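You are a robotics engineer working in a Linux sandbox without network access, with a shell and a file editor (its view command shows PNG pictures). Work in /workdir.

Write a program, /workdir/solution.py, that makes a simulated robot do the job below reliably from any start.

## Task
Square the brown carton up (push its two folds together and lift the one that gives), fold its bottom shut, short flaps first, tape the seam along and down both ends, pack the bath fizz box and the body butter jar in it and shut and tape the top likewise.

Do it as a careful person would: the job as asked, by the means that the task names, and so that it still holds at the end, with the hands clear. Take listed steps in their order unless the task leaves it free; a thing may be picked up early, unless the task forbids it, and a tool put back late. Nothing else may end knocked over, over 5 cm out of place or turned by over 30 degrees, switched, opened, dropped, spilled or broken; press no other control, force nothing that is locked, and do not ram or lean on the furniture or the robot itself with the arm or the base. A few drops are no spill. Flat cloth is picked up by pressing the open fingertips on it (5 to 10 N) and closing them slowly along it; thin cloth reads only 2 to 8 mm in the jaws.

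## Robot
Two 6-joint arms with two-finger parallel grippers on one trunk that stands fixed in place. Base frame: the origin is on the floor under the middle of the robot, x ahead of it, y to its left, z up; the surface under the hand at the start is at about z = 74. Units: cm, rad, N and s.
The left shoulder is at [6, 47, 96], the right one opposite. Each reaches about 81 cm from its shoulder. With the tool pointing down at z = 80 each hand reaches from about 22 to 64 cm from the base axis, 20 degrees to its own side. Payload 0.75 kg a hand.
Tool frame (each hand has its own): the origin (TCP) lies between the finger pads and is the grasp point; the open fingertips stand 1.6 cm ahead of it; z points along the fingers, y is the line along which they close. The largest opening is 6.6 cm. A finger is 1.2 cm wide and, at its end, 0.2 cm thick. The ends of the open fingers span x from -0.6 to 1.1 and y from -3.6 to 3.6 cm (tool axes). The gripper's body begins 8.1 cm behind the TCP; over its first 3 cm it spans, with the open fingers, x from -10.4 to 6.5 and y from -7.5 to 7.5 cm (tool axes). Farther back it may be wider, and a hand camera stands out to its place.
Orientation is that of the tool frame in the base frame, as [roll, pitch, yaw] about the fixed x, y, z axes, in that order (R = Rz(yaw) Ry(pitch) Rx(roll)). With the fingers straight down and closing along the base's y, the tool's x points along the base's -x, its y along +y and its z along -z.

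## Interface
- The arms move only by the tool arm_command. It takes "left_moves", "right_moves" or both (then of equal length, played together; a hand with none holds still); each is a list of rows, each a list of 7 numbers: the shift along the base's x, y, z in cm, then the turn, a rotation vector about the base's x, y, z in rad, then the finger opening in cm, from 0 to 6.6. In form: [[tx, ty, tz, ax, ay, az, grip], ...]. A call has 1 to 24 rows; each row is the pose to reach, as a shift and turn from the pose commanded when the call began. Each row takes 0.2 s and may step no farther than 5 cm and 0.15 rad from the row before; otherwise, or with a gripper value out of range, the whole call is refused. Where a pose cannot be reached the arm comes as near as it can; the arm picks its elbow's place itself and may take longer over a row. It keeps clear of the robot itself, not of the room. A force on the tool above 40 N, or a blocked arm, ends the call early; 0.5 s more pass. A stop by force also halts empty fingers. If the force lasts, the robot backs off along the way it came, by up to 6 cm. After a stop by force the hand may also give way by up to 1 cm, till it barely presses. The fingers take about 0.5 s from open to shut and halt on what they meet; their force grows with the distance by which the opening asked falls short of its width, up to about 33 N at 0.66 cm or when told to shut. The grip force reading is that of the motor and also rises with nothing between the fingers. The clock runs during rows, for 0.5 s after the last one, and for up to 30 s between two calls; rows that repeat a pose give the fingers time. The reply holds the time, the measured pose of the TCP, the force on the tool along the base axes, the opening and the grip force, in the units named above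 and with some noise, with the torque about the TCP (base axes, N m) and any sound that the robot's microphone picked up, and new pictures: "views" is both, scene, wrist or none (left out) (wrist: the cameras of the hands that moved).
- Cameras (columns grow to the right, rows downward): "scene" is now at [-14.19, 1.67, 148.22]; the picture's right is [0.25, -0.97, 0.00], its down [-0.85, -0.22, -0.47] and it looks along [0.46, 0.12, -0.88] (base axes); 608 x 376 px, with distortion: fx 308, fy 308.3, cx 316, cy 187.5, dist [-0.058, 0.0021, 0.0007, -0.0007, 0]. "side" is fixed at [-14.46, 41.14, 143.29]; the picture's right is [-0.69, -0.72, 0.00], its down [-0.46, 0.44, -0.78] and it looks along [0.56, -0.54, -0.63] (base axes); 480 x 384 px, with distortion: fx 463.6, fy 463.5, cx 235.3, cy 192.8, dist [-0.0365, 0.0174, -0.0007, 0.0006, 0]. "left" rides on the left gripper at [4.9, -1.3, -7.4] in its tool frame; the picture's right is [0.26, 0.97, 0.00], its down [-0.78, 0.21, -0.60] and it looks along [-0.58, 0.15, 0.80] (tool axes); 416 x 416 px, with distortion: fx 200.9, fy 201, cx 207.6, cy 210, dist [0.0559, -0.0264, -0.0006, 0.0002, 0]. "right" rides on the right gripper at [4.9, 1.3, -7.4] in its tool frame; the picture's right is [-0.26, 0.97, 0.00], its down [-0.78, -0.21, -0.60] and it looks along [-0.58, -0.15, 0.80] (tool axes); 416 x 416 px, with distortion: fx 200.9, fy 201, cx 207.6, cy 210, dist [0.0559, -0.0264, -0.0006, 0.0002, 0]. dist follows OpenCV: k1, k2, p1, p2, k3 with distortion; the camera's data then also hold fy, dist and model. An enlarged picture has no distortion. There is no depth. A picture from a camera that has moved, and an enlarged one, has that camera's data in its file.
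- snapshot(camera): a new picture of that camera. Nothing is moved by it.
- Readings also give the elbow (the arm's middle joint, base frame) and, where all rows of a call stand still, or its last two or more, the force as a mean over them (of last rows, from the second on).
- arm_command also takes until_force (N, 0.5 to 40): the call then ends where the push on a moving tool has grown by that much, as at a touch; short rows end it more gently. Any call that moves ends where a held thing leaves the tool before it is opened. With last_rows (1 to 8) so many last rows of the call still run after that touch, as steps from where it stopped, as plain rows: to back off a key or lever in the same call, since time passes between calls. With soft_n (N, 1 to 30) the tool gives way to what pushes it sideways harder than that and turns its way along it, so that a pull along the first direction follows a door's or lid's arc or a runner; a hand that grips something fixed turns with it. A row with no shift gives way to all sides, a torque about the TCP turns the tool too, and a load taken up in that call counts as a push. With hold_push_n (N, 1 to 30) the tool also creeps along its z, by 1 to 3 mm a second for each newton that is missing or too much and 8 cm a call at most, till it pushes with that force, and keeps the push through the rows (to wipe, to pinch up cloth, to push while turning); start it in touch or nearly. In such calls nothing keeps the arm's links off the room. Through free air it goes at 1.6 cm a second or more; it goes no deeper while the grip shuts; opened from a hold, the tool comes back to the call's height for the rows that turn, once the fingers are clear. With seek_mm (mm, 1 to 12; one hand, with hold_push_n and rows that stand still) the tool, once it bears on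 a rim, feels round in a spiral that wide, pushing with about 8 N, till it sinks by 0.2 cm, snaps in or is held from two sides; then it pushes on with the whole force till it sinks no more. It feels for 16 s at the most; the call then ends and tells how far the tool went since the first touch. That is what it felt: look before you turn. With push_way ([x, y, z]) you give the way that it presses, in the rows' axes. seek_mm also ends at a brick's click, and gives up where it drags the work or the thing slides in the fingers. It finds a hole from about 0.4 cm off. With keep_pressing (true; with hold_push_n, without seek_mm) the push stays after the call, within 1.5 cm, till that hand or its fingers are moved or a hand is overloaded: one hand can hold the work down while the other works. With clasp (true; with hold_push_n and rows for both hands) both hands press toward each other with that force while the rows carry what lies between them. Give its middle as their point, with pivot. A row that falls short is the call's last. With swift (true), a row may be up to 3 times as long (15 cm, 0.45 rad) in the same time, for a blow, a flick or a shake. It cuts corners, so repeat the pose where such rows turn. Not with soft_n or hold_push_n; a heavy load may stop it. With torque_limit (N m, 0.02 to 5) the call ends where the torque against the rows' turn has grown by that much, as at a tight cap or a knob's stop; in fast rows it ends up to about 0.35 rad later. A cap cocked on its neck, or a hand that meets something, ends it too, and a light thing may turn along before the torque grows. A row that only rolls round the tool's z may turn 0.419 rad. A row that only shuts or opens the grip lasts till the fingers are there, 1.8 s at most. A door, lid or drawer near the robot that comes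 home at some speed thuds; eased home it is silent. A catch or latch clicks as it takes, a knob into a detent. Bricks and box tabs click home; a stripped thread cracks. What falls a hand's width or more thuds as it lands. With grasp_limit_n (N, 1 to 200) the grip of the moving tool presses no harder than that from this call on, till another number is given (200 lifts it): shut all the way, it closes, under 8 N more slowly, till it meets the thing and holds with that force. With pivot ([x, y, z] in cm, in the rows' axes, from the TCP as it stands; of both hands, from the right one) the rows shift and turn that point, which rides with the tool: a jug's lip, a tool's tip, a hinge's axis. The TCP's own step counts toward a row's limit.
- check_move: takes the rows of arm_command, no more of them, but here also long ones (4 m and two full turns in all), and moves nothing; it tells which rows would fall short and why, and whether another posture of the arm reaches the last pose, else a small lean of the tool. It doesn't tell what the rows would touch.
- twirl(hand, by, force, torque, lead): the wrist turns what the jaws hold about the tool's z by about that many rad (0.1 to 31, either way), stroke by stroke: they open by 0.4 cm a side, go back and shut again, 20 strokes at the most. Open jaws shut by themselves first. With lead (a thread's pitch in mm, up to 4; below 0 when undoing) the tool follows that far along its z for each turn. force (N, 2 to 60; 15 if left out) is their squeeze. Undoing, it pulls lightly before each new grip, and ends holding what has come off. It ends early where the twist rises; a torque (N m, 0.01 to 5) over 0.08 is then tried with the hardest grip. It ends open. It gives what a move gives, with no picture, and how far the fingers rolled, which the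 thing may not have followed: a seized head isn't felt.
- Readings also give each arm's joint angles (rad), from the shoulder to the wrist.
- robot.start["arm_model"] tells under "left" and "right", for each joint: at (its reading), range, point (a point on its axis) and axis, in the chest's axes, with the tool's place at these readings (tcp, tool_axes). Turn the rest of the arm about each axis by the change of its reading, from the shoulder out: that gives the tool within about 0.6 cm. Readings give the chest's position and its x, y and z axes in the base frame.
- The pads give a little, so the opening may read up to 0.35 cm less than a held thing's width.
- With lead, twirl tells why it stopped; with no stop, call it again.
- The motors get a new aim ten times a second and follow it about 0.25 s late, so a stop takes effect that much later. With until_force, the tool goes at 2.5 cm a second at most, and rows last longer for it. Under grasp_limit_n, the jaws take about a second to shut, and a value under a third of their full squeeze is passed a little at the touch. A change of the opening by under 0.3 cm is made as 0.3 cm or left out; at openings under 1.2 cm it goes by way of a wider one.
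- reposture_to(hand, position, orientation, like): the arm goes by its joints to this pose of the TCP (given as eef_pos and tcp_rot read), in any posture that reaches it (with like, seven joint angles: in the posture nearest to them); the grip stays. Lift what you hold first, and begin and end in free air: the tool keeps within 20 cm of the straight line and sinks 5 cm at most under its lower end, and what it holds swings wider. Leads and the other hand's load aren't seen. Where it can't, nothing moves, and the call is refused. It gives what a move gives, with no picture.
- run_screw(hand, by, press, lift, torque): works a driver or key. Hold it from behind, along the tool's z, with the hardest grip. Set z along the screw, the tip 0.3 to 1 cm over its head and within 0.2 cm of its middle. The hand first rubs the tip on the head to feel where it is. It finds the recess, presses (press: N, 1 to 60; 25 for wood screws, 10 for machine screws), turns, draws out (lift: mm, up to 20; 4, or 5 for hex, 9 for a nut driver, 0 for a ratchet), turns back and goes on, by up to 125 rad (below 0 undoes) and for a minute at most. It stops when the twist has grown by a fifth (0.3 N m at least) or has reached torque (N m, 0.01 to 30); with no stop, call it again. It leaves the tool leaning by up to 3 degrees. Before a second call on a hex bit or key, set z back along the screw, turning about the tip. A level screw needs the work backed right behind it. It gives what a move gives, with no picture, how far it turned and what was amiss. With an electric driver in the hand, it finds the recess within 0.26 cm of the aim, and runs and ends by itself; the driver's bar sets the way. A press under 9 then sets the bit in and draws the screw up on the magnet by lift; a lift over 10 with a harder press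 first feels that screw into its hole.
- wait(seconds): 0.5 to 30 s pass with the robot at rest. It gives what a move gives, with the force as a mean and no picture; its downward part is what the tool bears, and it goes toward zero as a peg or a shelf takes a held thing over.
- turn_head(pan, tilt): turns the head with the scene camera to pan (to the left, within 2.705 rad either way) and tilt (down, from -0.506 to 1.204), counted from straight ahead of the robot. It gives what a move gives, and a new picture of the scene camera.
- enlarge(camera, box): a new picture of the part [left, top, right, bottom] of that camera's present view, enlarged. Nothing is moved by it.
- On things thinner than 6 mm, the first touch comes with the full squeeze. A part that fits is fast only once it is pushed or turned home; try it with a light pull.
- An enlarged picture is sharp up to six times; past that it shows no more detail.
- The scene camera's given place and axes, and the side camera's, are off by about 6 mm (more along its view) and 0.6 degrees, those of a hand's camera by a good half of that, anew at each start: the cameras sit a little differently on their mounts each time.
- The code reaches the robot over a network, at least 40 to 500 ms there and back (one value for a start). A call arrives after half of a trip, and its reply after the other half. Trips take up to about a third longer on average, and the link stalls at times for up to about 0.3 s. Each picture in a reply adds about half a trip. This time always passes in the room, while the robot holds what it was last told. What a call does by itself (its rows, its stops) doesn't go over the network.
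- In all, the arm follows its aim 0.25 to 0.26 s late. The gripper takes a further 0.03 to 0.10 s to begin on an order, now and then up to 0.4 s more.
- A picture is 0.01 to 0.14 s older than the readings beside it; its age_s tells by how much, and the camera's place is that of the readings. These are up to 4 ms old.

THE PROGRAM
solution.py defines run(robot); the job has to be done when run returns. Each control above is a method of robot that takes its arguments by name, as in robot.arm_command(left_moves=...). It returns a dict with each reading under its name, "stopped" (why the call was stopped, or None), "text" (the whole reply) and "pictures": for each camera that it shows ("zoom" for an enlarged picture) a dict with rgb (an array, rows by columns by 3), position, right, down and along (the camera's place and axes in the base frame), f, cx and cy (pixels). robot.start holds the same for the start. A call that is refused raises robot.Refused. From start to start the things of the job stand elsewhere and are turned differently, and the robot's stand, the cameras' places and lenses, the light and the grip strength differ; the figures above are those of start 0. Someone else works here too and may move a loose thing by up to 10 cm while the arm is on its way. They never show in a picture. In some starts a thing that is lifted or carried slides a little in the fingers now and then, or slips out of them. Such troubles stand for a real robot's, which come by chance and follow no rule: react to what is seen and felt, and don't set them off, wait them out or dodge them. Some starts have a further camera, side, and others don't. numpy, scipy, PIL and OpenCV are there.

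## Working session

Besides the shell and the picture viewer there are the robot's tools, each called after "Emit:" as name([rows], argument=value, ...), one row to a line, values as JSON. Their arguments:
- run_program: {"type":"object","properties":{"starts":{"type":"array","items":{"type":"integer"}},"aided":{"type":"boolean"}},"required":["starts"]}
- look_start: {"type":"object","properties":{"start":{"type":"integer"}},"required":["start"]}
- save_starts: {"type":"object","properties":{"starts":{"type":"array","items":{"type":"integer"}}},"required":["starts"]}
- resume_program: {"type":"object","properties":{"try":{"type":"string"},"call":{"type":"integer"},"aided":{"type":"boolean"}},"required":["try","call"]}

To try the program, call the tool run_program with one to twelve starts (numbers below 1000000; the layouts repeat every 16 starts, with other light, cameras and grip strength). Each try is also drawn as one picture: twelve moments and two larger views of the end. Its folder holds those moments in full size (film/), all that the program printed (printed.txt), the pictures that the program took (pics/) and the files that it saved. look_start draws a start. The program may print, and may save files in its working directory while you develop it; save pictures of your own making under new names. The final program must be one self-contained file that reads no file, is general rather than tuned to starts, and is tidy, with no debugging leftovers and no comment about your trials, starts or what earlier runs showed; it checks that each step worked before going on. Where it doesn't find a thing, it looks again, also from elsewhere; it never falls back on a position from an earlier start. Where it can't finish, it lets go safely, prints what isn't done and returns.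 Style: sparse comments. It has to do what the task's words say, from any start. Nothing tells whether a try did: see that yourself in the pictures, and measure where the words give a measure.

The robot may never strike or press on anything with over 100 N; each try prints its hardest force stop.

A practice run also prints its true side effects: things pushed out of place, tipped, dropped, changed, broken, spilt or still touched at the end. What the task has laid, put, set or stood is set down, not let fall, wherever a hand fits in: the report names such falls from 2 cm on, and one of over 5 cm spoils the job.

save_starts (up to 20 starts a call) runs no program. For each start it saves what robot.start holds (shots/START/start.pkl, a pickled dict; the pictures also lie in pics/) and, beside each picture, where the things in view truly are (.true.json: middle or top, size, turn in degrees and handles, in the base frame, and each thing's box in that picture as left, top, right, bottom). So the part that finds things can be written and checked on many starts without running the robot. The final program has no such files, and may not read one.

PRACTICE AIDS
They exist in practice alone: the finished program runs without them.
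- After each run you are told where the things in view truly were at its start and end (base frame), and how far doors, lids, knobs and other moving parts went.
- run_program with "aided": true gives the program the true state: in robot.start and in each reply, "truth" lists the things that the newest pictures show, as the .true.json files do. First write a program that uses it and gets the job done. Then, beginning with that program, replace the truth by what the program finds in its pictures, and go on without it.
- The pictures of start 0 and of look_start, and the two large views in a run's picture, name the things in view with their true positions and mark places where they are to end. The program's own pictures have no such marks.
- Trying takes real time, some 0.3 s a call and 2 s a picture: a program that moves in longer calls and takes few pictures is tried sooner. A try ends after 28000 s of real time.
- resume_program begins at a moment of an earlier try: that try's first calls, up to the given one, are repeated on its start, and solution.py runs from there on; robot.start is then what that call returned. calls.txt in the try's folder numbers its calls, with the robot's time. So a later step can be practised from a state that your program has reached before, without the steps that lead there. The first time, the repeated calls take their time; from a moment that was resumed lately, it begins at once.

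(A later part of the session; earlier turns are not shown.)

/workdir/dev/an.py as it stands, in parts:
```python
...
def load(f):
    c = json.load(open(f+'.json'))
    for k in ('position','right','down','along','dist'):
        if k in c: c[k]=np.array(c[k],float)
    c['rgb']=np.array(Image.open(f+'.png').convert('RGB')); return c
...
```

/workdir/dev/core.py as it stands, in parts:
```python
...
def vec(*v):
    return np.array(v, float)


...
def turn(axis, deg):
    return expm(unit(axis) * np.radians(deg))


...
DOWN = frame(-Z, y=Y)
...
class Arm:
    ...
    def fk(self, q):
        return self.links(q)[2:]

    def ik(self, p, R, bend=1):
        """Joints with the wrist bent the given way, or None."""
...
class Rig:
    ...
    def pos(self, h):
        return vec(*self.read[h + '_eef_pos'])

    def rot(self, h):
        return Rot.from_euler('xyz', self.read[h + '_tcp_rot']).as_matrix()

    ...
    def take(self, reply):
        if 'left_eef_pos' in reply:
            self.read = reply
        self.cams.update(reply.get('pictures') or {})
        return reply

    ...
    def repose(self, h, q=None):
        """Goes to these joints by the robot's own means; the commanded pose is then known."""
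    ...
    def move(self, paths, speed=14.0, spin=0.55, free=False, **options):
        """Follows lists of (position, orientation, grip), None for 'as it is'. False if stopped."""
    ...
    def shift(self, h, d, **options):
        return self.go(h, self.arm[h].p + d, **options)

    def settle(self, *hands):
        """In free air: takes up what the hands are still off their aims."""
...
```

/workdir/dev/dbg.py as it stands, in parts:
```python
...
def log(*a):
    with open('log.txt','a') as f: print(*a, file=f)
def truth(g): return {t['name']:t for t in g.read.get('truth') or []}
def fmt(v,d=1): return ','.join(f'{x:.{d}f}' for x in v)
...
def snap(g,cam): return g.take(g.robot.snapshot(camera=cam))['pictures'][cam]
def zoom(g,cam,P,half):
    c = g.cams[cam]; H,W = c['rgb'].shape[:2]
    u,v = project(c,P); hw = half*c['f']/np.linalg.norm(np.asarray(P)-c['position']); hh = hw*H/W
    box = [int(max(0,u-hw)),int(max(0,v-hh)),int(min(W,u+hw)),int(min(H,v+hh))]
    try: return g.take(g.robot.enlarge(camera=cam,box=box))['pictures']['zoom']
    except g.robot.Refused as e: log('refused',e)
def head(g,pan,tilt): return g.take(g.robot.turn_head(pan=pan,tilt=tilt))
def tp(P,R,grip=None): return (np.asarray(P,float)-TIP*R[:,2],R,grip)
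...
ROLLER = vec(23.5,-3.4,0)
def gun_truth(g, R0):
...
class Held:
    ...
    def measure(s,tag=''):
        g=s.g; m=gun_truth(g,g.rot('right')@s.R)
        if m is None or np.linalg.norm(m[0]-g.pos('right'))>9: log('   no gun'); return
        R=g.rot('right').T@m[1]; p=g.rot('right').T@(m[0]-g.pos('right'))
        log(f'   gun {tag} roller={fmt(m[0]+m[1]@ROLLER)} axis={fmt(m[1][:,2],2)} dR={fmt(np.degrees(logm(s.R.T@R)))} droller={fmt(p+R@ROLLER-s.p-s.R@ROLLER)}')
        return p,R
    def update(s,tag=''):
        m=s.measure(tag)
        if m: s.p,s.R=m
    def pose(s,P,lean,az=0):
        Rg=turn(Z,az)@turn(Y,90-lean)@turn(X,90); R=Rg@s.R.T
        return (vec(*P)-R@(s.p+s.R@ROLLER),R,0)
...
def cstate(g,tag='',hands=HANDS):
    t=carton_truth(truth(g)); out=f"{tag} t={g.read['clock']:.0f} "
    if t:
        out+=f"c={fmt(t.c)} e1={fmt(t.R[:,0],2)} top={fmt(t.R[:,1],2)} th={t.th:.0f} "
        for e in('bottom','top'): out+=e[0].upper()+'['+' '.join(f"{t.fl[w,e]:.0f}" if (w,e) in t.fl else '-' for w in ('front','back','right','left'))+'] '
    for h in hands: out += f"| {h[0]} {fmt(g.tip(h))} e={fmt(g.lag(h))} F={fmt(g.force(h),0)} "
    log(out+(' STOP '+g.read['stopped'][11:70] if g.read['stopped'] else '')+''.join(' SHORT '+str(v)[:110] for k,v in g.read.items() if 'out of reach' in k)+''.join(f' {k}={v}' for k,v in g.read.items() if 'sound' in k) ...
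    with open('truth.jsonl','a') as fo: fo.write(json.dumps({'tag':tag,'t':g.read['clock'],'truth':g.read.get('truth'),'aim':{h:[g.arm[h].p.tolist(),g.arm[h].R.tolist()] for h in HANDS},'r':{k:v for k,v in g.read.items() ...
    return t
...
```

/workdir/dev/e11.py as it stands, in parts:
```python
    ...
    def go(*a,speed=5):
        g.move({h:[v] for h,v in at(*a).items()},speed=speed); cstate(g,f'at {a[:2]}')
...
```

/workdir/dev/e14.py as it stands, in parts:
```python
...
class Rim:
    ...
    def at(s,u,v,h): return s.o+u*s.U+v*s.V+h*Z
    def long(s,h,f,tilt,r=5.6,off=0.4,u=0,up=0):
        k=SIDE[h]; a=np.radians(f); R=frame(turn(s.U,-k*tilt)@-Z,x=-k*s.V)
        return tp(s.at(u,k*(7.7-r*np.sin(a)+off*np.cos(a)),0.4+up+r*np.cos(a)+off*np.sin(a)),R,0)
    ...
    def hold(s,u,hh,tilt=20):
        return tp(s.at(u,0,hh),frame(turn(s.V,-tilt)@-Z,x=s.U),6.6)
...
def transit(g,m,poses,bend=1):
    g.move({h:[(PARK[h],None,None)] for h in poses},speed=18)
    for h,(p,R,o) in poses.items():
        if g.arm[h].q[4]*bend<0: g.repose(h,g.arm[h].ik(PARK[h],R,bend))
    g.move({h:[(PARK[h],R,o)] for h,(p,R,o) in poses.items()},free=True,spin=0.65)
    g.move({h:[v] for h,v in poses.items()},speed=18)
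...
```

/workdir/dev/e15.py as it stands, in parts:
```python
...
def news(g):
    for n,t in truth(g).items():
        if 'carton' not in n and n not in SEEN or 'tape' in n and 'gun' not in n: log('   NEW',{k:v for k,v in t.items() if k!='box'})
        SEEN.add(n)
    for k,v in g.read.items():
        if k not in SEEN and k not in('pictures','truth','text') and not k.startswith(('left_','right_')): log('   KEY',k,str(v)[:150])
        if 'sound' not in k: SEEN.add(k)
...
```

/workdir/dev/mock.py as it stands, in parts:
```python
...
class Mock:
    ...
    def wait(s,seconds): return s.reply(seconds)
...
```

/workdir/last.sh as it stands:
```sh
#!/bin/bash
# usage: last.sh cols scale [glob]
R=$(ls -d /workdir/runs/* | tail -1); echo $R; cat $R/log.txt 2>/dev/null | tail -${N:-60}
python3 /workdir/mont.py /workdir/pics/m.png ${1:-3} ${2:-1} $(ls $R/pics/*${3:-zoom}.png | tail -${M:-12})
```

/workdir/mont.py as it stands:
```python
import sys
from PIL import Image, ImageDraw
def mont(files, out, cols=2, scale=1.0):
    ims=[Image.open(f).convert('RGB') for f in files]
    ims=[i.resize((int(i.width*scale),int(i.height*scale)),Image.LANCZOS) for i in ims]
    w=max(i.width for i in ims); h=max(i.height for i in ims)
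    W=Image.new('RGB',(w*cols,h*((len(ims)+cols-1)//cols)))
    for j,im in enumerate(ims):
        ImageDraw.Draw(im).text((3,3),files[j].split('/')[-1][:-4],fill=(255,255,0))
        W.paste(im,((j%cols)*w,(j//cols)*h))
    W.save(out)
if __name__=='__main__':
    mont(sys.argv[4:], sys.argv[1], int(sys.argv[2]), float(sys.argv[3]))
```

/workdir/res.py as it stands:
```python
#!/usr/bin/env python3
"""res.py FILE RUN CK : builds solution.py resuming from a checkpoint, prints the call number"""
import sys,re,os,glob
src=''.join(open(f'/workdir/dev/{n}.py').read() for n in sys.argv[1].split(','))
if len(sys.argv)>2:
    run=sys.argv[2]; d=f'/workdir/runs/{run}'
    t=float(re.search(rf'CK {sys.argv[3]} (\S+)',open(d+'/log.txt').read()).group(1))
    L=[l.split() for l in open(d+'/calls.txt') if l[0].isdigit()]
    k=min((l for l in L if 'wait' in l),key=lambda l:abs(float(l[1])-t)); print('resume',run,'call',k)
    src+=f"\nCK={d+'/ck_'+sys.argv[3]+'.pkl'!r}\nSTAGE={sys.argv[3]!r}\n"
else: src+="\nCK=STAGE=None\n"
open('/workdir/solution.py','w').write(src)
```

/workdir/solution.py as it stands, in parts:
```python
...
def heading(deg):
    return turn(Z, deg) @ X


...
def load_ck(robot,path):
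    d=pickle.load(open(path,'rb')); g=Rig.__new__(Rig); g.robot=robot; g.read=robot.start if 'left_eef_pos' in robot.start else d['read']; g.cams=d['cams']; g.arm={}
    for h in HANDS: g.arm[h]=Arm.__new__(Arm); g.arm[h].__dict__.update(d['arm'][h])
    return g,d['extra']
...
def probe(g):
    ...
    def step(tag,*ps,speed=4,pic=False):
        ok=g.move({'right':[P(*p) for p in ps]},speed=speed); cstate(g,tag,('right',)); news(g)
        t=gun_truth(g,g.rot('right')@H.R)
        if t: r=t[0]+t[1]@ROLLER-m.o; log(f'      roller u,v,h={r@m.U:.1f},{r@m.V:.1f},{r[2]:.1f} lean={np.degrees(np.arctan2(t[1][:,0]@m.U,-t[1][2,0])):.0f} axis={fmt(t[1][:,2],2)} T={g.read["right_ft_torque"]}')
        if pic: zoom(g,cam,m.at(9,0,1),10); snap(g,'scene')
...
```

View /workdir/pics/m.png

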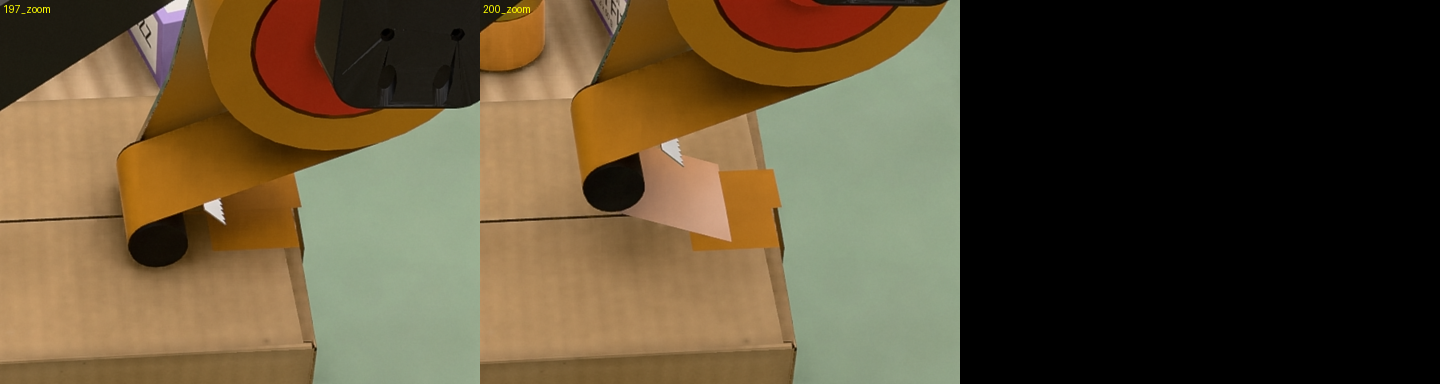

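```bash
cd /workdir && grep "NEW\|KEY" runs/034_start44/log.txt | cut -c1-200; python3 - <<'E'
import json,pickle,numpy as np,glob
for n in range(16):
    s=pickle.load(open(f'/workdir/shots/{n}/start.pkl','rb'))
    c=s['pictures'].get('side')
    print(n, None if c is None else np.round(c['position']), np.round(s['pictures']['scene']['position'],1), s['head pan, tilt'])
print(s['arm_model']['right'])
E
cat dev/lay.py
```

```text
   NEW {'name': 'bath fizz box', 'centre': [46.5, 24.7, 77.4], 'size': [12.5, 4.8, 5.0], 'yaw': -86.0, 'tilt': 0, 'foot_top_z': [74.9, 79.9]}
   NEW {'name': 'body butter jar', 'centre': [37.4, 24.5, 77.6], 'size': [5.7, 5.7, 5.4], 'yaw': -89.0, 'tilt': 0, 'foot_top_z': [74.9, 80.3]}
   NEW {'name': 'red tape gun', 'centre': [51.1, -9.7, 98.6], 'size': [30.7, 12.5, 5.8], 'yaw': 169.0, 'tilt': 90, 'foot_top_z': [82.4, 114.8], 'handles': [[50.9, -9.7, 108.1]]}
   KEY stopped None
   KEY clock 251.9
   KEY right joints allow a turn about the tool's z of [1.047, -5.061]
   KEY chest position [-0.01, -0.03, 95.99]
   KEY chest axes [[1.0, 0.0, 0.0001], [0.0, 1.0, 0.0], [-0.0001, 0.0, 1.0]]
   KEY head pan, tilt [-0.251, 0.848]
   KEY heard rip
0 [-14.  41. 143.] [-14.2   1.7 148.2] [0.251, 1.08]
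1 [ 20.  68. 152.] [-14.8   3.  148.1] [0.471, 1.093]
2 [  3.  61. 182.] [-12.1  -1.9 150. ] [-0.213, 0.799]
3 [  0.  35. 155.] [-14.2  -1.1 148.1] [-0.161, 1.096]
4 [ 20.  65. 134.] [-14.3  -0.4 148. ] [-0.063, 1.117]
5 [ 77. -52. 141.] [-13.2   0.7 149.1] [0.089, 0.956]
6 [ 71. -46. 158.] [-13.   -1.7 149.5] [-0.216, 0.911]
7 [ -8. 103. 151.] [-14.5   4.4 149.1] [0.611, 0.953]
8 [ 20. -60. 142.] [-13.1   2.3 149.6] [0.29, 0.894]
9 [ 14.  90. 149.] [-14.7  -1.3 147.7] [-0.209, 1.164]
10 [ -5.  41. 151.] [-14.2   2.9 148.6] [0.421, 1.021]
11 [  0.  36. 157.] [-12.4  -0.  150.2] [0.0, 0.824]
12 [  4.  71. 179.] [-13.2   2.9 149.6] [0.368, 0.888]
13 [  19. -111.  207.] [-14.7   2.5 148. ] [0.401, 1.112]
14 [   2. -102.  160.] [-13.2  -2.7 149.7] [-0.339, 0.887]
15 [ 25. -61. 154.] [-12.    1.6 151.1] [0.183, 0.714]
{'at': [0.91961, 0.36111, 0.00017, 1.26659, -0.00052, 1.52699, 0.91769], 'range': [[-3.05433, 3.05433], [-1.81514, 1.22173], [0.0, 0.0], [0.03491, 3.10669], [-3.05433, 3.05433], [-1.8326, 2.19911], [-3.05433, 3.05433]], 'point': [[6.0, -47.0, -4.8], [6.0, -47.0, 0.0], [6.0, -47.0, 0.0], [15.8, -34.14, 25.96], [27.9, -18.26, 24.83], [33.95, -10.32, 24.26], [33.88, -10.43, 13.78]], 'axis': [[0.0, 0.0, 1.0], [-0.7954, 0.6061, 0.0], [0.0, 0.0, 0.0], [-0.7954, 0.6061, 0.0], [0.6051, 0.7941, -0.0568], [-0.7954, 0.6061, -0.0004], [-0.0075, -0.0106, -0.9999]], 'slides': [False, False, False, False, False, False, False], 'tcp': [33.81, -10.53, 4.29], 'tool_axes': [[-1.0, -0.0011, 0.0067], [-0.0012, 0.9999, -0.0106], [-0.0067, -0.0106, -0.9999]]}
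import json,glob,numpy as np,cv2
L={}
for s in range(16):
    T={}
    for f in sorted(glob.glob(f'shots/{s}/pics/*.true.json')):
        d=json.load(open(f))
        for t in (d if isinstance(d,list) else d['things']): T[t['name']]=t
    L[s]=T
if __name__=='__main__':
    im=np.full((4*330,4*480,3),255,np.uint8)
    for s,T in L.items():
        o=np.array([s%4*480+240,s//4*330+345]); P=lambda p:(o+np.array([-p[1],-p[0]])*3.6).astype(int)
        line=f'{s:2d} '
        for n,col in (('brown carton',(50,120,200)),('order board',(0,80,120)),('bath fizz box',(200,0,200)),('body butter jar',(0,180,220)),('red tape gun',(0,0,255)),('carton leaflet',(80,80,80))):
            t=T.get(n)
            if not t: line+=f'{n[-6:]} none | '; continue
            c=np.array(t['centre'][:2]); a=np.radians(t['yaw']); u=np.array([np.cos(a),np.sin(a)]); v=np.array([-u[1],u[0]]); sz=np.array(t['size'][:2])
            line+=f"{n[-6:]} {c[0]:.0f},{c[1]:.0f} {t['yaw']:.0f} | "
            if n=='brown carton': c=c+7.5*u; sz=np.array([36,23.8])
            cv2.polylines(im,[np.array([P(c+i*u*sz[0]/2+j*v*sz[1]/2) for i,j in((1,1),(1,-1),(-1,-1),(-1,1))])],True,col,1)
        cv2.line(im,P((17,60)),P((17,-60)),(0,0,0)); cv2.putText(im,str(s),P((80,60)),0,0.7,(0,0,0),1)
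        for y in(47,-47): cv2.circle(im,P((6,y)),4,(0,0,0),-1)
        cv2.drawMarker(im,P((38,-15)),(0,150,0))
        print(line)
    print(L[0]['red tape gun'],L[0]['carton leaflet'])
    cv2.imwrite('pics/lay.png',im)
```

View /workdir/runs/034_start44/film.png

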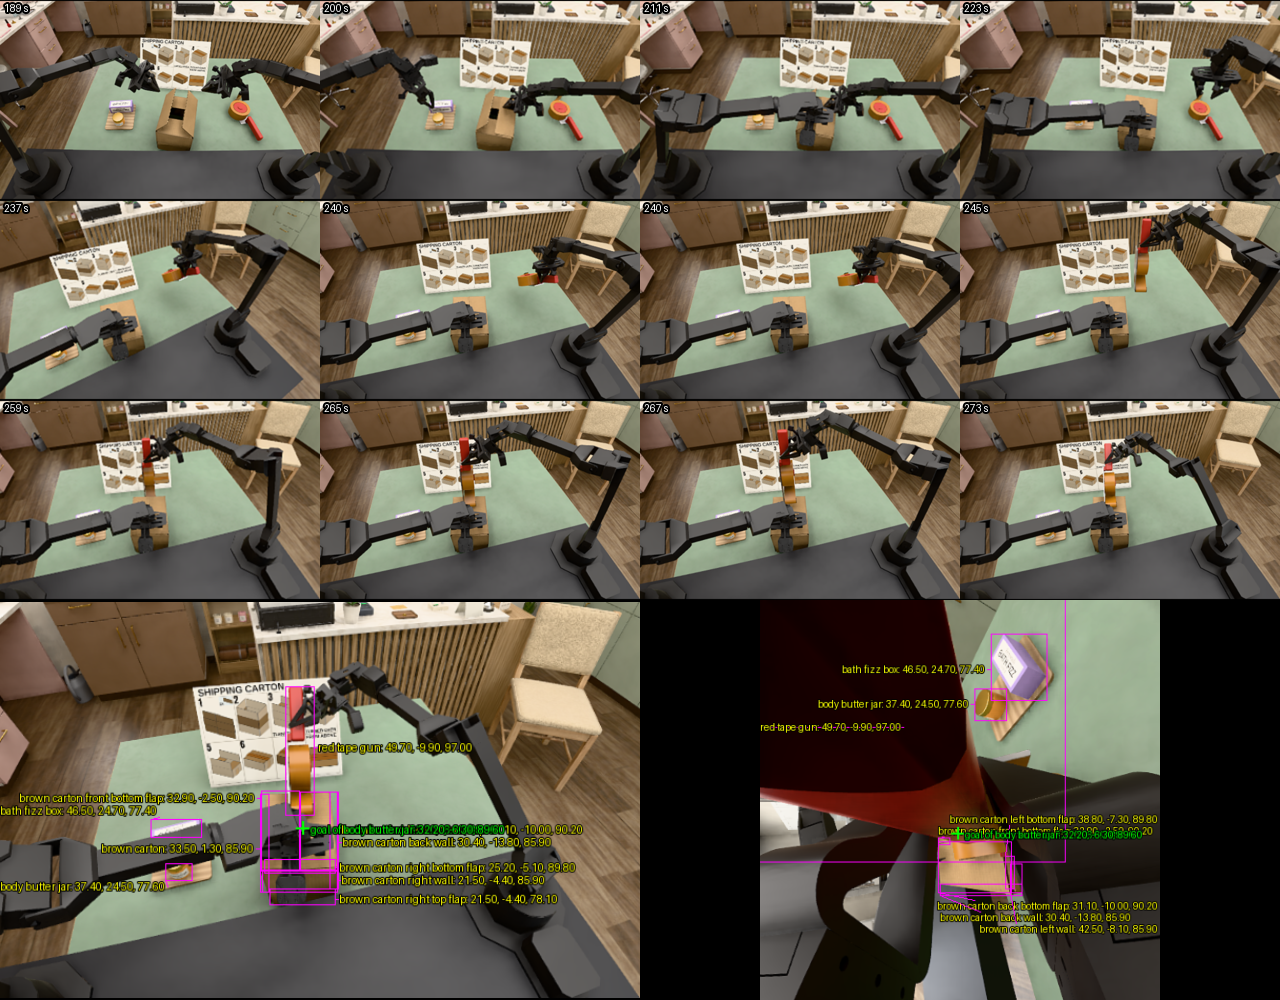

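```bash
cd /workdir && python3 - <<'E'
import json,glob
for f in sorted(glob.glob('runs/*/truth.jsonl')):
    for l in open(f):
        d=json.loads(l); r=d['r']
        if 'heard' in r: print(f[5:16],d['tag'],d['t'],r['heard'])
E
grep -n "KEY heard" -B3 runs/034_start44/log.txt | cut -c1-120; sed -i "s/if 'sound' in k/if k=='heard'/" dev/dbg.py; python3 dev/lay.py
```

```text
034_start44 up 258.8 rip
034_start44 top 264.8 rip, rip
17-press t=254 c=32.0,-6.2,85.9 e1=-0.99,0.17,-0.00 top=0.00,0.00,-1.00 th=88 B[90 88 90 90] T[-1 4 0 0] | r 48.6,-8.0,1
18-      roller u,v,h=12.2,-0.5,-4.6 lean=-4 axis=-0.12,-0.99,-0.01 T=[-0.26, -0.58, 0.19]
19-up t=259 c=32.0,-6.2,85.9 e1=-0.99,0.17,-0.00 top=0.00,0.00,-1.00 th=88 B[90 88 90 90] T[-1 4 0 0] | r 48.4,-8.0,105.
20:   KEY heard rip
 0 carton 34,-11 -63 |  board 41,22 -88 | zz box 46,22 -85 | er jar 37,22 -88 | pe gun 41,-48 10 | eaflet 69,-14 -85 | 
 1 carton 37,4 2 |  board 42,30 -105 | zz box 47,29 -102 | er jar 38,32 -105 | pe gun none | eaflet none | 
 2 carton 34,-7 -97 |  board 41,19 -87 | zz box 46,19 -84 | er jar 36,19 -87 | pe gun 41,-48 10 | eaflet 72,-5 -105 | 
 3 carton 36,-13 -90 |  board 40,18 -90 | zz box 45,18 -87 | er jar 36,18 -90 | pe gun 41,-48 10 | eaflet none | 
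 4 carton 31,-13 -90 |  board 35,18 -90 | zz box 40,18 -87 | er jar 31,18 -90 | pe gun none | eaflet none | 
 5 carton none |  board 40,26 -87 | zz box 45,26 -84 | er jar 36,26 -87 | pe gun none | eaflet 71,-1 -108 | 
 6 carton 36,-13 -96 |  board 35,16 -171 | zz box 36,11 -168 | er jar 34,20 -171 | pe gun none | eaflet 70,-20 -110 | 
 7 carton 36,8 -105 |  board 41,32 -86 | zz box 46,32 -83 | er jar 37,31 -86 | pe gun 41,-38 10 | eaflet 70,1 -85 | 
 8 carton 38,-8 17 |  board 40,21 -95 | zz box 45,21 -92 | er jar 36,22 -95 | pe gun 41,-48 10 | eaflet none | 
 9 carton 40,-10 -92 |  board 42,15 -97 | zz box 47,14 -94 | er jar 38,16 -97 | pe gun none | eaflet 70,-12 -100 | 
10 carton 40,-1 -105 |  board 48,31 75 | zz box 43,32 78 | er jar 52,30 75 | pe gun none | eaflet none | 
11 carton 41,-9 -82 |  board 40,21 -90 | zz box 44,21 -87 | er jar 35,21 -90 | pe gun none | eaflet none | 
12 carton 35,-2 -87 |  board 42,24 -89 | zz box 46,25 -86 | er jar 37,24 -89 | pe gun none | eaflet none | 
13 carton 33,-10 -60 |  board 42,30 -14 | zz box 43,35 -11 | er jar 41,26 -14 | pe gun 41,-45 10 | eaflet none | 
14 carton 34,-15 -90 |  board 44,14 91 | zz box 39,14 94 | er jar 48,14 91 | pe gun none | eaflet none | 
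15 carton 41,-13 -90 |  board 42,27 -122 | zz box 46,25 -119 | er jar 39,29 -122 | pe gun none | eaflet none | 
{'name': 'red tape gun', 'centre': [41.0, -48.0, 76.9], 'size': [30.7, 12.5, 5.8], 'yaw': 10.0, 'tilt': 0, 'foot_top_z': [74.0, 79.8], 'handles': [[32.1, -51.3, 76.9]], 'box': [296, 112, 400, 170]} {'name': 'carton leaflet', 'centre': [69.3, -14.0, 87.3], 'size': [42.0, 19.3, 26.5], 'yaw': -85.0, 'tilt': 0, 'foot_top_z': [74.0, 100.5], 'box': [62, 35, 249, 220]}
```

```bash
cd /workdir && cat > dev/e16.py <<'E'
class Gun:
    def __init__(s,g,m):
        s.g=g; s.m=m; s.H=Held(g); s.H.p,s.H.R=g.arm['right'].gun[:2]; s.az=np.degrees(np.arctan2(m.U[1],m.U[0])); s.cam='side' if 'side' in g.cams else 'scene'
    def P(s,u,h,lean,v=0): return s.H.pose(s.m.at(u,v,h),lean,s.az)
    def step(s,tag,*ps,speed=4,pic=None):
        g,m=s.g,s.m
        ok=g.move({'right':[s.P(*p) for p in ps]},speed=speed); cstate(g,tag,('right',))
        t=gun_truth(g,g.rot('right')@s.H.R)
        if t: r=t[0]+t[1]@ROLLER-m.o; log(f'      roller u,v,h={r@m.U:.1f},{r@m.V:.1f},{r[2]:.1f} lean={np.degrees(np.arctan2(t[1][:,0]@m.U,-t[1][2,0])):.0f} axis={fmt(t[1][:,2],2)} T={g.read["right_ft_torque"]}')
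        if pic is not None: zoom(g,s.cam,m.at(pic,0,-1),13); snap(g,'scene')
    def keep(s): s.g.arm['right'].gun=(s.H.p,s.H.R,*s.g.arm['right'].gun[2:]); s.g.arm['right'].rim=s.m.__dict__
def resume_gun(g):
    m=Rim.__new__(Rim); m.__dict__.update(g.arm['right'].rim); snap(g,'scene'); return m,Gun(g,m)
def first(g):
    snap(g,'scene'); m=Rim(g); G=Gun(g,m); P=G.P; step=G.step
    g.move({'right':[P(9,6,-10,-16)]},free=True); snap(g,'scene'); G.H.update('upright')
    g.move({'right':[P(14.5,0,-12,-12),P(14.5,-5,-10)]},speed=10); g.settle('right'); G.H.update('far')
    step('press',(11.5,-5,-10),(9.5,-5,-10),speed=3)
    step('up',(9.5,-2,-10),(10.3,0.3,-10),speed=3)
    step('corner',(10.5,0.9,-10),(9.5,0.9,-8),speed=2)
    step('top',(0.5,0.8,0),pic=5)
    g.shift('left',vec(-1,0,3),speed=4); cstate(g,'left up'); g.shift('left',vec(0,14,4))
    p,R,o=tp(m.at(2,5.3,0),m.long('left',90,35)[1],0)
    g.move({'left':[(p+8*m.V+6*Z,R,o)]},free=True); g.move({'left':[(p+3*Z,R,o)]}); g.move({'left':[(p-0.4*Z,R,o)]},speed=4); cstate(g,'steady')
    step('top',(-9,0.8,5),pic=0); G.keep()
def cut(g):
    m,G=resume_gun(g); step=G.step
    step('edge',(-11,1.2,5),(-12.5,1.7,5),speed=3,pic=-9)
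    step('out',(-16.5,1.7,3),speed=3,pic=-11)
    for h in (-1,-3,-5): step(f'down {h}',(-16.5,h,3),speed=3,pic=-11)
    step('away',(-19,-5,3),speed=3,pic=-11); step('up',(-19,6,3),speed=6,pic=-11)
    g.shift('left',vec(0,6,8)); g.move({'right':[G.P(-10,12,0,-15)]}); g.take(g.robot.wait(seconds=3)); zoom(g,'scene',m.c,20); zoom(g,G.cam,m.c,20); news(g)
STAGES=[('holding',holding),('first',first),('cut',cut)]
E
./res.py core,dbg,e11,e14,e15,e16 032_start44 holding && python3 dev/mock.py 12 2>&1 | tail -4
```

```text
resume 032_start44 call ['147', '240.2', 's', 'wait']
              ~~~~~~^^^^^^^^^^^^^^^^^^^^^^^^^^
  File "/workdir/solution.py", line 187, in joints
    raise Trouble(f'the {h} hand cannot reach {np.round(aim[h][0])}')
<run_path>.Trouble: the right hand cannot reach [ 16.  -2. 105.]
```

```bash
cd /workdir && python3 - <<'E'
s=open('dev/e16.py').read()
s=s.replace("STAGES=[('holding',holding),('first',first),('cut',cut)]",'''def held(g):
    m=Rim(g)
    g.move({'right':[m.long('right',f,40,u=3) for f in (15,35,55,75,92)]},speed=6)
    p,R,o=m.hold(-6.5,9); transit(g,m,{'left':(p+1.5*m.V,R,o)})
    for hh,v in ((4,1.5),(1.5,0.5),(0.3,0),(-0.5,0)):
        p,R,o=m.hold(-6.5,hh); g.move({'left':[(p+v*m.V,R,o)]},speed=4); cstate(g,f'hold {hh}')
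    g.move({'right':[m.long('right',90,40,u=3,up=3),m.long('right',60,40,u=3,up=9)]},speed=8); cstate(g,'alone')
    transit(g,m,{'right':(vec(30,-30,106),DOWN,5)})
FLIP=turn(Z,180)
def pick(g,gx=4.3):
    head(g,-0.5,0.85); a=g.arm['right']
    t = truth(g).get('red tape gun',{'yaw':10,'handles':[[32.1,-46.3,76.9]]}); G = turn(Z,t['yaw']); o = vec(*t['handles'][0])
    p = o+G@vec(gx,0,-0.2); q=a.ik(p,G@DOWN); q[5]=min(q[5]+np.pi,2.98); R=a.fk(q)[1]
    g.move({'right':[(p+18*Z,R,5)]},free=True,spin=0.65); g.move({'right':[(p+5*Z,R,5)]}); g.settle('right')
    g.go('right',p,speed=6); g.go('right',grip=0); g.take(g.robot.wait(seconds=0.5))
    H=Held(g); H.R=FLIP@H.R; H.p=FLIP@H.p
    for k in (3,3,4,5,9):
        g.shift('right',vec(0,0,k),speed=6); H.measure(f'lift {k}')
    head(g,-0.35,0.85); H.update('lifted'); zoom(g,'scene',g.pos('right'),22); log(H.p,H.R)
    a.gun=(H.p,H.R,p,R)
STAGES=[('longs',None),('held',held),('gun',pick)]''')
open('dev/e16.py','w').write(s)
E
./res.py core,dbg,e11,e14,e15,e16 031_start44 longs && python3 dev/mock.py 12 2>&1 | tail -4
```

```text
resume 031_start44 call ['121', '189.8', 's', 'wait']
calls 32 clock 57
left qmin [ 0.51 -0.28  1.02 -0.33  1.08 -2.3 ] qmax [1.32 0.62 1.94 0.71 1.44 1.93]
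right qmin [ 0.05 -0.56  1.77 -0.03  0.49  0.64] qmax [0.79 0.32 2.29 0.84 1.59 3.01]
```

Emit:
resume_program(try="031_start44", call=121, aided=true)

```text
start 44: the program ran to its end; ended at 249 s after 32 calls; force stops 0; side effects: order carton back bottom is still touched; order carton front bottom is still touched; order gun is still touched; picture: runs/035_start44/film.png
truly, at the start (base frame, cm): brown carton middle [34.7, -1.9, 74.2], turned -87.0 degrees; bath fizz box middle [46.5, 24.7, 77.4], turned -86.0 degrees; brown carton inside top [31.0, -2.1, 81.8], turned -87.0 degrees; body butter jar middle [37.4, 24.5, 77.6], turned -89.0 degrees; brown carton left wall middle [34.6, 1.1, 74.8], turned to 2.0 degrees (shut 90.0, open 0.0); order board middle [41.7, 24.6, 74.4], turned -89.0 degrees; brown carton left top flap middle [42.3, 1.5, 74.8], turned to 0.0 degrees (shut 90.0, open 0.0); brown carton left bottom flap middle [26.9, 0.6, 74.8], turned to 0.0 degrees (shut 90.0, open 0.0); brown carton front top flap middle [42.9, -1.5, 74.2], turned to 0.0 degrees (shut 90.0, open 0.0); brown carton front bottom flap middle [26.6, -2.4, 74.2], turned to 0.0 degrees (shut 90.0, open 0.0); brown carton back wall middle [35.6, -16.9, 75.1], turned to 178.0 degrees (shut 90.0, open 0.0); brown carton back top flap middle [43.7, -16.5, 75.1], turned to 0.0 degrees (shut 90.0, open 0.0); brown carton back bottom flap middle [27.4, -17.4, 75.1], turned to 0.0 degrees (shut 90.0, open 0.0); brown carton right wall middle [35.7, -19.9, 74.4], turned to 2.0 degrees (shut 90.0, open 0.0); brown carton right top flap middle [43.5, -19.5, 74.4], turned to -0.0 degrees (shut 90.0, open 0.0); brown carton right bottom flap middle [28.0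, -20.3, 74.4], turned to -0.0 degrees (shut 90.0, open 0.0)
truly, at the end (base frame, cm): brown carton middle [33.5, 1.2, 85.9], turned 170.0 degrees; bath fizz box middle [46.5, 24.7, 77.4], turned -86.0 degrees; brown carton inside top [32.2, -6.3, 89.6], turned 170.0 degrees; body butter jar middle [37.4, 24.5, 77.6], turned -89.0 degrees; brown carton right bottom flap middle [25.2, -5.2, 89.8], turned to 90.0 degrees (shut 90.0, open 0.0); brown carton right wall middle [21.4, -4.4, 85.9], turned to 88.3 degrees (shut 90.0, open 0.0); red tape gun middle [40.9, -42.6, 99.6], turned 11.0 degrees; brown carton front bottom flap middle [32.8, -2.5, 90.2], turned to 90.3 degrees (shut 90.0, open 0.0); brown carton back bottom flap middle [31.1, -10.1, 90.3], turned to 88.6 degrees (shut 90.0, open 0.0); brown carton back wall middle [30.4, -13.8, 85.9], turned to 91.7 degrees (shut 90.0, open 0.0); brown carton left bottom flap middle [38.7, -7.4, 89.8], turned to 90.0 degrees (shut 90.0, open 0.0); brown carton right top flap middle [21.5, -4.4, 78.1], turned to 0.5 degrees (shut 90.0, open 0.0); brown carton front top flap middle [33.5, 1.4, 77.8], turned to -1.8 degrees (shut 90.0, open 0.0); brown carton back top flap middle [30.4, -13.5, 77.8], turned to 4.5 degrees (shut 90.0, open 0.0); brown carton left wall middle [42.5, -8.2, 85.9], turned to 88.3 degrees (shut 90.0, open 0.0); brown carton left top flap middle [42.5, -8.2, 78.1], turned to 0.0 degrees (shut 90.0, open 0.0)
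truly, parts that move: brown carton left wall turns from 90 (shut) to 0 (open) degrees: 2 at the start, 2 to 89.9 on the way, 88.3 at the end; brown carton left top flap turns from 90 (shut) to 0 (open) degrees: 0 at the start, 0 to 0 on the way, 0 at the end; brown carton left bottom flap turns from 90 (shut) to 0 (open) degrees: 0 at the start, 0 to 90 on the way, 90 at the end; brown carton front top flap turns from 90 (shut) to 0 (open) degrees: 0 at the start, -1.8 to 1.1 on the way, -1.8 at the end; brown carton front bottom flap turns from 90 (shut) to 0 (open) degrees: 0 at the start, 0 to 90.3 on the way, 90.3 at the end; brown carton back wall turns from 90 (shut) to 0 (open) degrees: 178 at the start, 90.1 to 178 on the way, 91.7 at the end; brown carton back top flap turns from 90 (shut) to 0 (open) degrees: 0 at the start, 0 to 4.5 on the way, 4.5 at the end; brown carton back bottom flap turns from 90 (shut) to 0 (open) degrees: 0 at the start, 0 to 88.7 on the way, 88.6 at the end
```

```bash
cd /workdir && N=14 ./last.sh 3 1 | cut -c1-230 | sed 's/e1=.*top=[^ ]* //'
```

```text
/workdir/runs/035_start44
alone t=217 c=31.9,-6.3,85.9 th=88 B[90 89 90 90] T[-2 4 0 0] | l 25.8,-4.9,90.8 e=0.2,-0.3,1.5 F=-1,-1,16 | r 34.3,-9.4,102.5 e=0.1,0.1,0.1 F=-0,1,-8 
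held t=224 c=31.9,-6.3,85.9 th=88 B[90 89 90 90] T[-2 4 0 0] | l 25.8,-4.9,90.8 e=0.2,-0.3,1.5 F=-1,-1,16 | r 30.5,-30.1,104.7 e=0.5,-0.1,0.3 F=2,2,5 
CK held 224.8
   gun lift 3 roller=55.6,-46.0,77.0 axis=0.14,0.02,0.99 dR=1.2,-30.6,-3.2 droller=2.7,1.1,-9.8
   gun lift 3 roller=55.4,-45.9,78.1 axis=0.24,-0.02,0.97 dR=3.9,-25.0,-2.2 droller=2.5,1.0,-7.8
   gun lift 4 roller=55.2,-45.8,81.8 axis=0.26,-0.01,0.97 dR=3.6,-24.0,-2.2 droller=2.4,0.9,-7.5
   gun lift 5 roller=55.2,-45.6,86.8 axis=0.26,0.03,0.97 dR=1.1,-23.8,-2.4 droller=2.5,0.7,-7.6
   gun lift 9 roller=55.2,-45.0,95.9 axis=0.26,0.03,0.97 dR=1.0,-23.7,-1.5 droller=2.6,0.4,-7.5
   gun lifted roller=55.2,-45.0,95.9 axis=0.26,0.03,0.97 dR=0.9,-23.7,-1.5 droller=2.6,0.4,-7.5
[-3.85 -0.24 -1.44] [[ 0.97  0.03  0.25]
 [ 0.03 -1.    0.01]
 [ 0.25 -0.   -0.97]]
gun t=247 c=31.9,-6.3,85.9 th=88 B[90 89 90 90] T[-2 4 0 0] | l 25.8,-4.9,90.8 e=0.2,-0.3,1.5 F=-1,-1,16 | r 36.1,-45.4,98.9 e=-0.2,0.2,-0.2 F=1,0,-12 
CK gun 249.0
```

View /workdir/pics/m.png

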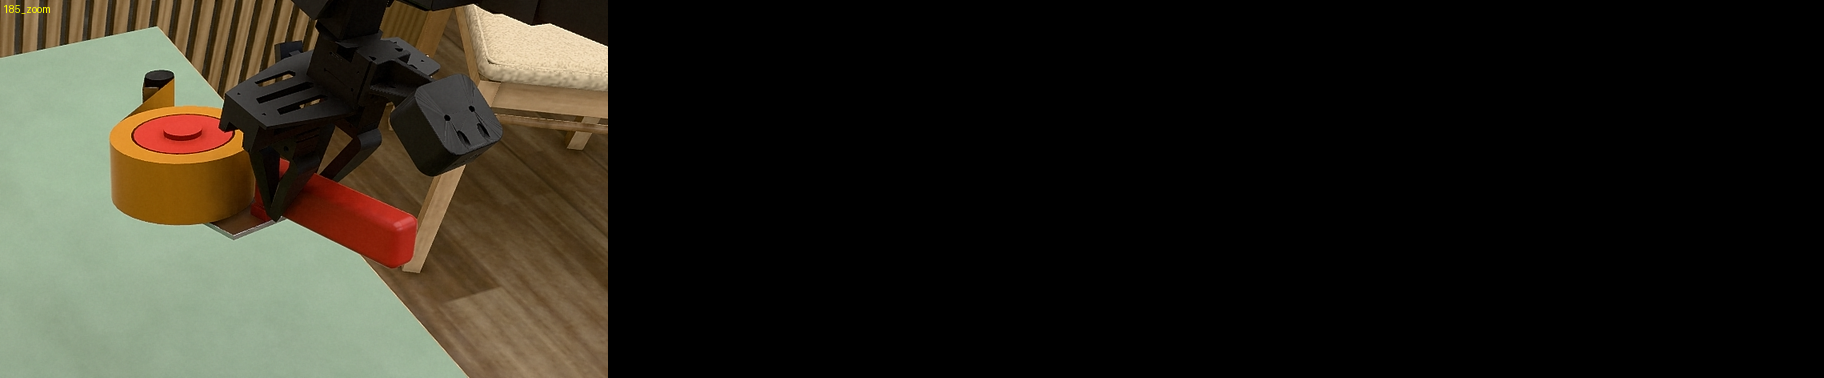

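```bash
cd /workdir && cat > dev/qmap.py <<'E'
import runpy,pickle,sys,os,numpy as np
os.chdir('/tmp')
S=runpy.run_path('/workdir/solution.py'); globals().update(S)
class R0: start={}
g,_=load_ck(R0,'/workdir/runs/035_start44/ck_gun.pkl')
cx,cy,az=map(float,sys.argv[1:4])
m=Rim.__new__(Rim); m.U=heading(az); m.V=np.cross(Z,m.U); m.o=vec(cx,cy,89.8)
for phi in map(float,sys.argv[4:]):
 H=Held(g,phi); H.R=FLIP@H.R; H.p=FLIP@H.p; print('phi',phi)
 for dz in (0,-7.6):
  for u,h in ((13,-5.5),(10,1.3),(0,1.3),(-10.5,1.3),(-11.5,-5.5)):
    o=f'{u:5} {h:4} '
    for lean in (-15,0,15,30,45,60):
        p,R,_=H.pose(m.at(u,0,h+dz),lean,az); a=g.arm['right']; q=a.ik(p,R,-1)
        o+=('      --         |' if q is None else f"{q[3]:4.1f} {q[4]:4.1f} {q[5]:4.1f} {np.linalg.norm(p-20*R[:,2]-a.shoulder):2.0f}|")
    print(o)
  print()
E
python3 dev/qmap.py 34 -7 -10 14 40
```

```text
phi 14.0
   13 -5.5 -1.6 -1.1  1.6 51|-1.6 -0.9  1.2 47|-1.4 -0.8  0.8 42|-1.1 -0.7  0.3 37|-0.7 -0.7 -0.3 32|-0.4 -0.9 -0.8 29|
   10  1.3 -1.7 -1.0  1.7 51|-1.7 -0.9  1.4 47|-1.6 -0.7  1.1 42|-1.3 -0.6  0.6 38|-0.8 -0.5 -0.1 33|-0.4 -0.6 -0.8 29|
    0  1.3 -1.6 -0.9  1.6 43|-1.5 -0.7  1.3 40|-1.4 -0.5  1.0 36|-1.0 -0.4  0.3 33|-0.1 -0.4 -0.7 30| 0.3 -0.6 -1.3 27|
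-10.5  1.3 -1.4 -0.7  1.5 37|-1.4 -0.5  1.2 35|-1.0 -0.2  0.7 33| 0.4 -0.2 -0.9 31| 0.8 -0.5 -1.5 30| 0.8 -0.8 -1.7 29|
-11.5 -5.5 -1.2 -0.8  1.1 33|-0.9 -0.6  0.7 31|-0.4 -0.4  0.1 29| 0.3 -0.5 -0.7 28| 0.6 -0.7 -1.2 27| 0.7 -1.0 -1.4 27|

   13 -5.5 -1.5 -1.1  1.4 50|-1.4 -0.9  1.0 45|-1.2 -0.9  0.5 40|-0.9 -0.8  0.0 35|-0.6 -0.9 -0.5 31|-0.3 -1.1 -0.9 29|
   10  1.3 -1.6 -1.0  1.5 49|-1.5 -0.9  1.1 44|-1.3 -0.8  0.7 39|-1.0 -0.7  0.2 35|-0.6 -0.7 -0.4 31|-0.3 -0.9 -0.9 28|
    0  1.3 -1.4 -0.9  1.3 41|-1.3 -0.8  1.0 37|-1.0 -0.6  0.5 33|-0.6 -0.6 -0.1 30|-0.1 -0.7 -0.7 27| 0.2 -0.9 -1.2 25|
-10.5  1.3 -1.2 -0.8  1.1 34|-0.9 -0.6  0.7 31|-0.5 -0.5  0.1 29| 0.2 -0.5 -0.7 27| 0.5 -0.8 -1.1 27| 0.7 -1.0 -1.4 27|
-11.5 -5.5 -0.9 -0.9  0.8 32|-0.7 -0.8  0.4 29|-0.3 -0.7 -0.1 26| 0.2 -0.8 -0.6 25| 0.5 -1.0 -1.0 26| 0.6 -1.2 -1.2 28|

phi 40.0
   13 -5.5 -2.3 -1.3  2.2 58|-2.3 -1.0  1.9 52|-2.4 -0.6  1.8 46|-2.5 -0.3  1.8 40| 1.0 -0.1 -1.8 35| 0.8 -0.6 -1.7 31|
   10  1.3 -2.3 -1.4  2.3 58|-2.4 -1.1  2.1 53|-2.6 -0.8  2.1 48|-2.9 -0.4  2.2 43|      --         | 1.2 -0.5 -2.2 33|
    0  1.3 -2.3 -1.1  2.2 51|-2.5 -0.9  2.2 47|-2.8 -0.6  2.3 43| 2.8 -0.4  2.9 40| 1.9 -0.5 -2.6 36| 1.5 -0.8 -2.3 34|
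-10.5  1.3 -2.3 -0.9  2.3 45|-2.6 -0.7  2.5 43|      --         | 2.4 -0.6 -2.8 39| 1.9 -0.8 -2.5 38| 1.7 -1.0 -2.3 37|
-11.5 -5.5 -2.2 -0.8  2.1 41|-2.5 -0.5  2.3 39|      --         | 2.1 -0.5 -2.4 35| 1.7 -0.8 -2.1 35| 1.6 -1.1 -2.0 35|

   13 -5.5 -2.2 -1.2  2.0 55|-2.2 -0.8  1.7 49|-2.1 -0.5  1.5 43|-1.4 -0.2  0.7 37| 0.3 -0.4 -1.2 33| 0.6 -0.8 -1.4 30|
   10  1.3 -2.3 -1.2  2.1 55|-2.3 -0.9  1.9 50|-2.4 -0.6  1.8 44|-2.6 -0.2  1.9 39| 1.1 -0.2 -1.9 34| 0.9 -0.6 -1.7 31|
    0  1.3 -2.2 -1.0  2.0 48|-2.3 -0.7  2.0 43|-2.6 -0.4  2.1 39| 2.4 -0.2 -3.0 35| 1.4 -0.5 -2.1 32| 1.2 -0.8 -1.9 31|
-10.5  1.3 -2.2 -0.8  2.0 41|-2.4 -0.5  2.2 38|      --         | 2.0 -0.5 -2.4 35| 1.7 -0.8 -2.1 34| 1.5 -1.0 -2.0 35|
-11.5 -5.5 -1.9 -0.7  1.8 38|-2.1 -0.3  1.8 35| 2.4 -0.1 -2.7 33| 1.5 -0.4 -1.9 32| 1.4 -0.8 -1.8 32| 1.4 -1.1 -1.8 34|
```

```bash
cd /workdir && cut -c1-120 runs/013_start12/log.txt | grep -v "^   \[" | tr '\n' ';' | cut -c1-900; python3 - <<'E'
s=open('dev/e16.py').read()
s=s.replace("STAGES=[('longs',None),('held',held),('gun',pick)]","STAGES=[('longs',None),('held',held),('gun',pick),('first',first),('cut',cut)]")
s=s.replace("    g.move({'right':[P(9,6,-10,-16)]},free=True); snap","""    a=g.arm['right']; p,R,_=P(12,8,0,-20); q=a.ik(p,R,-1); log('q',a.q,q)
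    byjoints(g,'right',vec(0.1,-0.15,1.5,-0.5,1.0,2.0),q); snap""")
s=s.replace("class Gun:","""def byjoints(g,h,*qs):
    for q in qs: g.repose(h,q)
class Gun:""")
open('dev/e16.py','w').write(s)
E
./res.py core,dbg,e11,e14,e15,e16 035_start44 gun && python3 dev/mock.py 12 2>&1 | tail -4; grep "^q" /tmp/mock_start12/log.txt
```

```text
shut 5.8 76.6 0 t=14 C=34.7,-2.0,74.2 y-87 t0 lw=2 | r 37.6,-45.3,76.5 e=-0.2,0.0,-0.1 F=1,1,7 re=-0.5,0.2,0.5 o=2.18 ;   3cm 8;   9cm 29 2.18 27.3;   wait 29 7.0;shut 5.8 74.8 0 t=34 C=34.7,-2.0,74.2 y-87 t0 lw=2 | r 37.8,-45.2,74.5 e=0.0,0.2,-0.3 F=-3,-1,5 re=-0.1,-0.0,0.5 o=2.21 ;   3cm 9;   9cm 29 2.18 26.9;   wait 29 5.0;shut 2.8 74.0 0 t=56 C=34.7,-2.0,74.2 y-87 t0 lw=2 | r 37.0,-45.5,74.0 e=-0.1,-0.2,-0.0 F=-12,-2,8 re=-0.4,0.5,0.9 o=1.9;   3cm 9;   9cm 29 1.95 26.8;   wait 29 1.0;
resume 035_start44 call ['153', '249.0', 's', 'wait']
               ~~~~~~~~~~~~^^^^^^^^^^^^^^^^^^^^^^^^^^^^^^^^^^
  File "/workdir/solution.py", line 202, in stretch
    raise Trouble('a wrist would have to flip over')
<run_path>.Trouble: a wrist would have to flip over
q [ 0.05 -0.16  1.93 -0.    1.37  2.98] [-0.   -0.09  1.81 -1.79 -1.34  1.45]
```

```bash
cd /workdir && sed -i "s/byjoints(g,'right',vec(0.1,-0.15,1.5,-0.5,1.0,2.0),q)/g.shift('right',6*Z); byjoints(g,'right',q)/" dev/e16.py; ./res.py core,dbg,e11,e14,e15,e16 035_start44 gun && python3 dev/mock.py 12 2>&1 | grep -A1 "solution.py" | head -12; python3 dev/qmap.py 32 -6.3 -10 14 | head -7
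```

```text
resume 035_start44 call ['153', '249.0', 's', 'wait']
    try: runpy.run_path('/workdir/solution.py')['run'](m)
         ~~~~~~~~~~~~~~~~~~~~~~~~~~~~~~~~~~~~~~~~~~~~~^^^
  File "/workdir/solution.py", line 484, in run
    f(g); snap(g,'scene'); cstate(g,name); save_ck(g,name)
--
  File "/workdir/solution.py", line 643, in cut
    g.shift('left',vec(0,6,8)); g.move({'right':[G.P(-10,12,0,-15)]}); g.take(g.robot.wait(seconds=3)); zoom(g,'scene',m.c,20); zoom(g,G.cam,m.c,20); news(g)
--
  File "/workdir/solution.py", line 224, in move
    rows = self.plan(paths, min(speed, 20), min(spin, 0.65), free)
  File "/workdir/solution.py", line 213, in plan
    for row in self.stretch(dict(q), last, speed, spin, free):
phi 14.0
   13 -5.5 -1.6 -1.0  1.5 50|-1.5 -0.9  1.2 45|-1.4 -0.8  0.8 40|-1.0 -0.7  0.3 36|-0.6 -0.7 -0.4 32|-0.3 -0.9 -0.9 28|
   10  1.3 -1.7 -1.0  1.7 49|-1.6 -0.9  1.4 45|-1.5 -0.7  1.1 41|-1.3 -0.5  0.6 37|-0.7 -0.5 -0.2 33|-0.2 -0.6 -0.9 29|
    0  1.3 -1.6 -0.9  1.5 42|-1.5 -0.7  1.3 39|-1.4 -0.5  0.9 36|-0.8 -0.3  0.2 33| 0.1 -0.4 -0.9 30| 0.4 -0.7 -1.4 28|
-10.5  1.3 -1.4 -0.7  1.4 36|-1.3 -0.4  1.2 34|-0.7 -0.2  0.4 33| 0.7 -0.3 -1.1 31| 0.9 -0.6 -1.5 30| 0.9 -0.8 -1.7 30|
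-11.5 -5.5 -1.1 -0.7  1.1 32|-0.8 -0.5  0.7 30|-0.2 -0.4 -0.1 29| 0.4 -0.5 -0.9 28| 0.7 -0.8 -1.3 28| 0.8 -1.0 -1.5 29|
```

```bash
cd /workdir && sed -i "s/g.move({'right':\[G.P(-10,12,0,-15)\]})/g.move({'right':[G.P(-19,6,-12),G.P(0,12,-12,-18)]})/; s/step('up',(-19,6,3)/step('up',(-19,3,-5)/" dev/e16.py; ./res.py core,dbg,e11,e14,e15,e16 035_start44 gun && python3 dev/mock.py 12 2>&1 | tail -4
```

```text
resume 035_start44 call ['153', '249.0', 's', 'wait']
calls 53 clock 70
left qmin [ 0.69  0.05  1.12 -0.34  0.88 -1.97] qmax [1.34 0.62 1.75 0.66 1.29 1.93]
right qmin [ 0.03 -0.43  1.45 -1.82 -1.3  -0.12] qmax [1.37 0.49 2.33 0.04 1.6  2.97]
```

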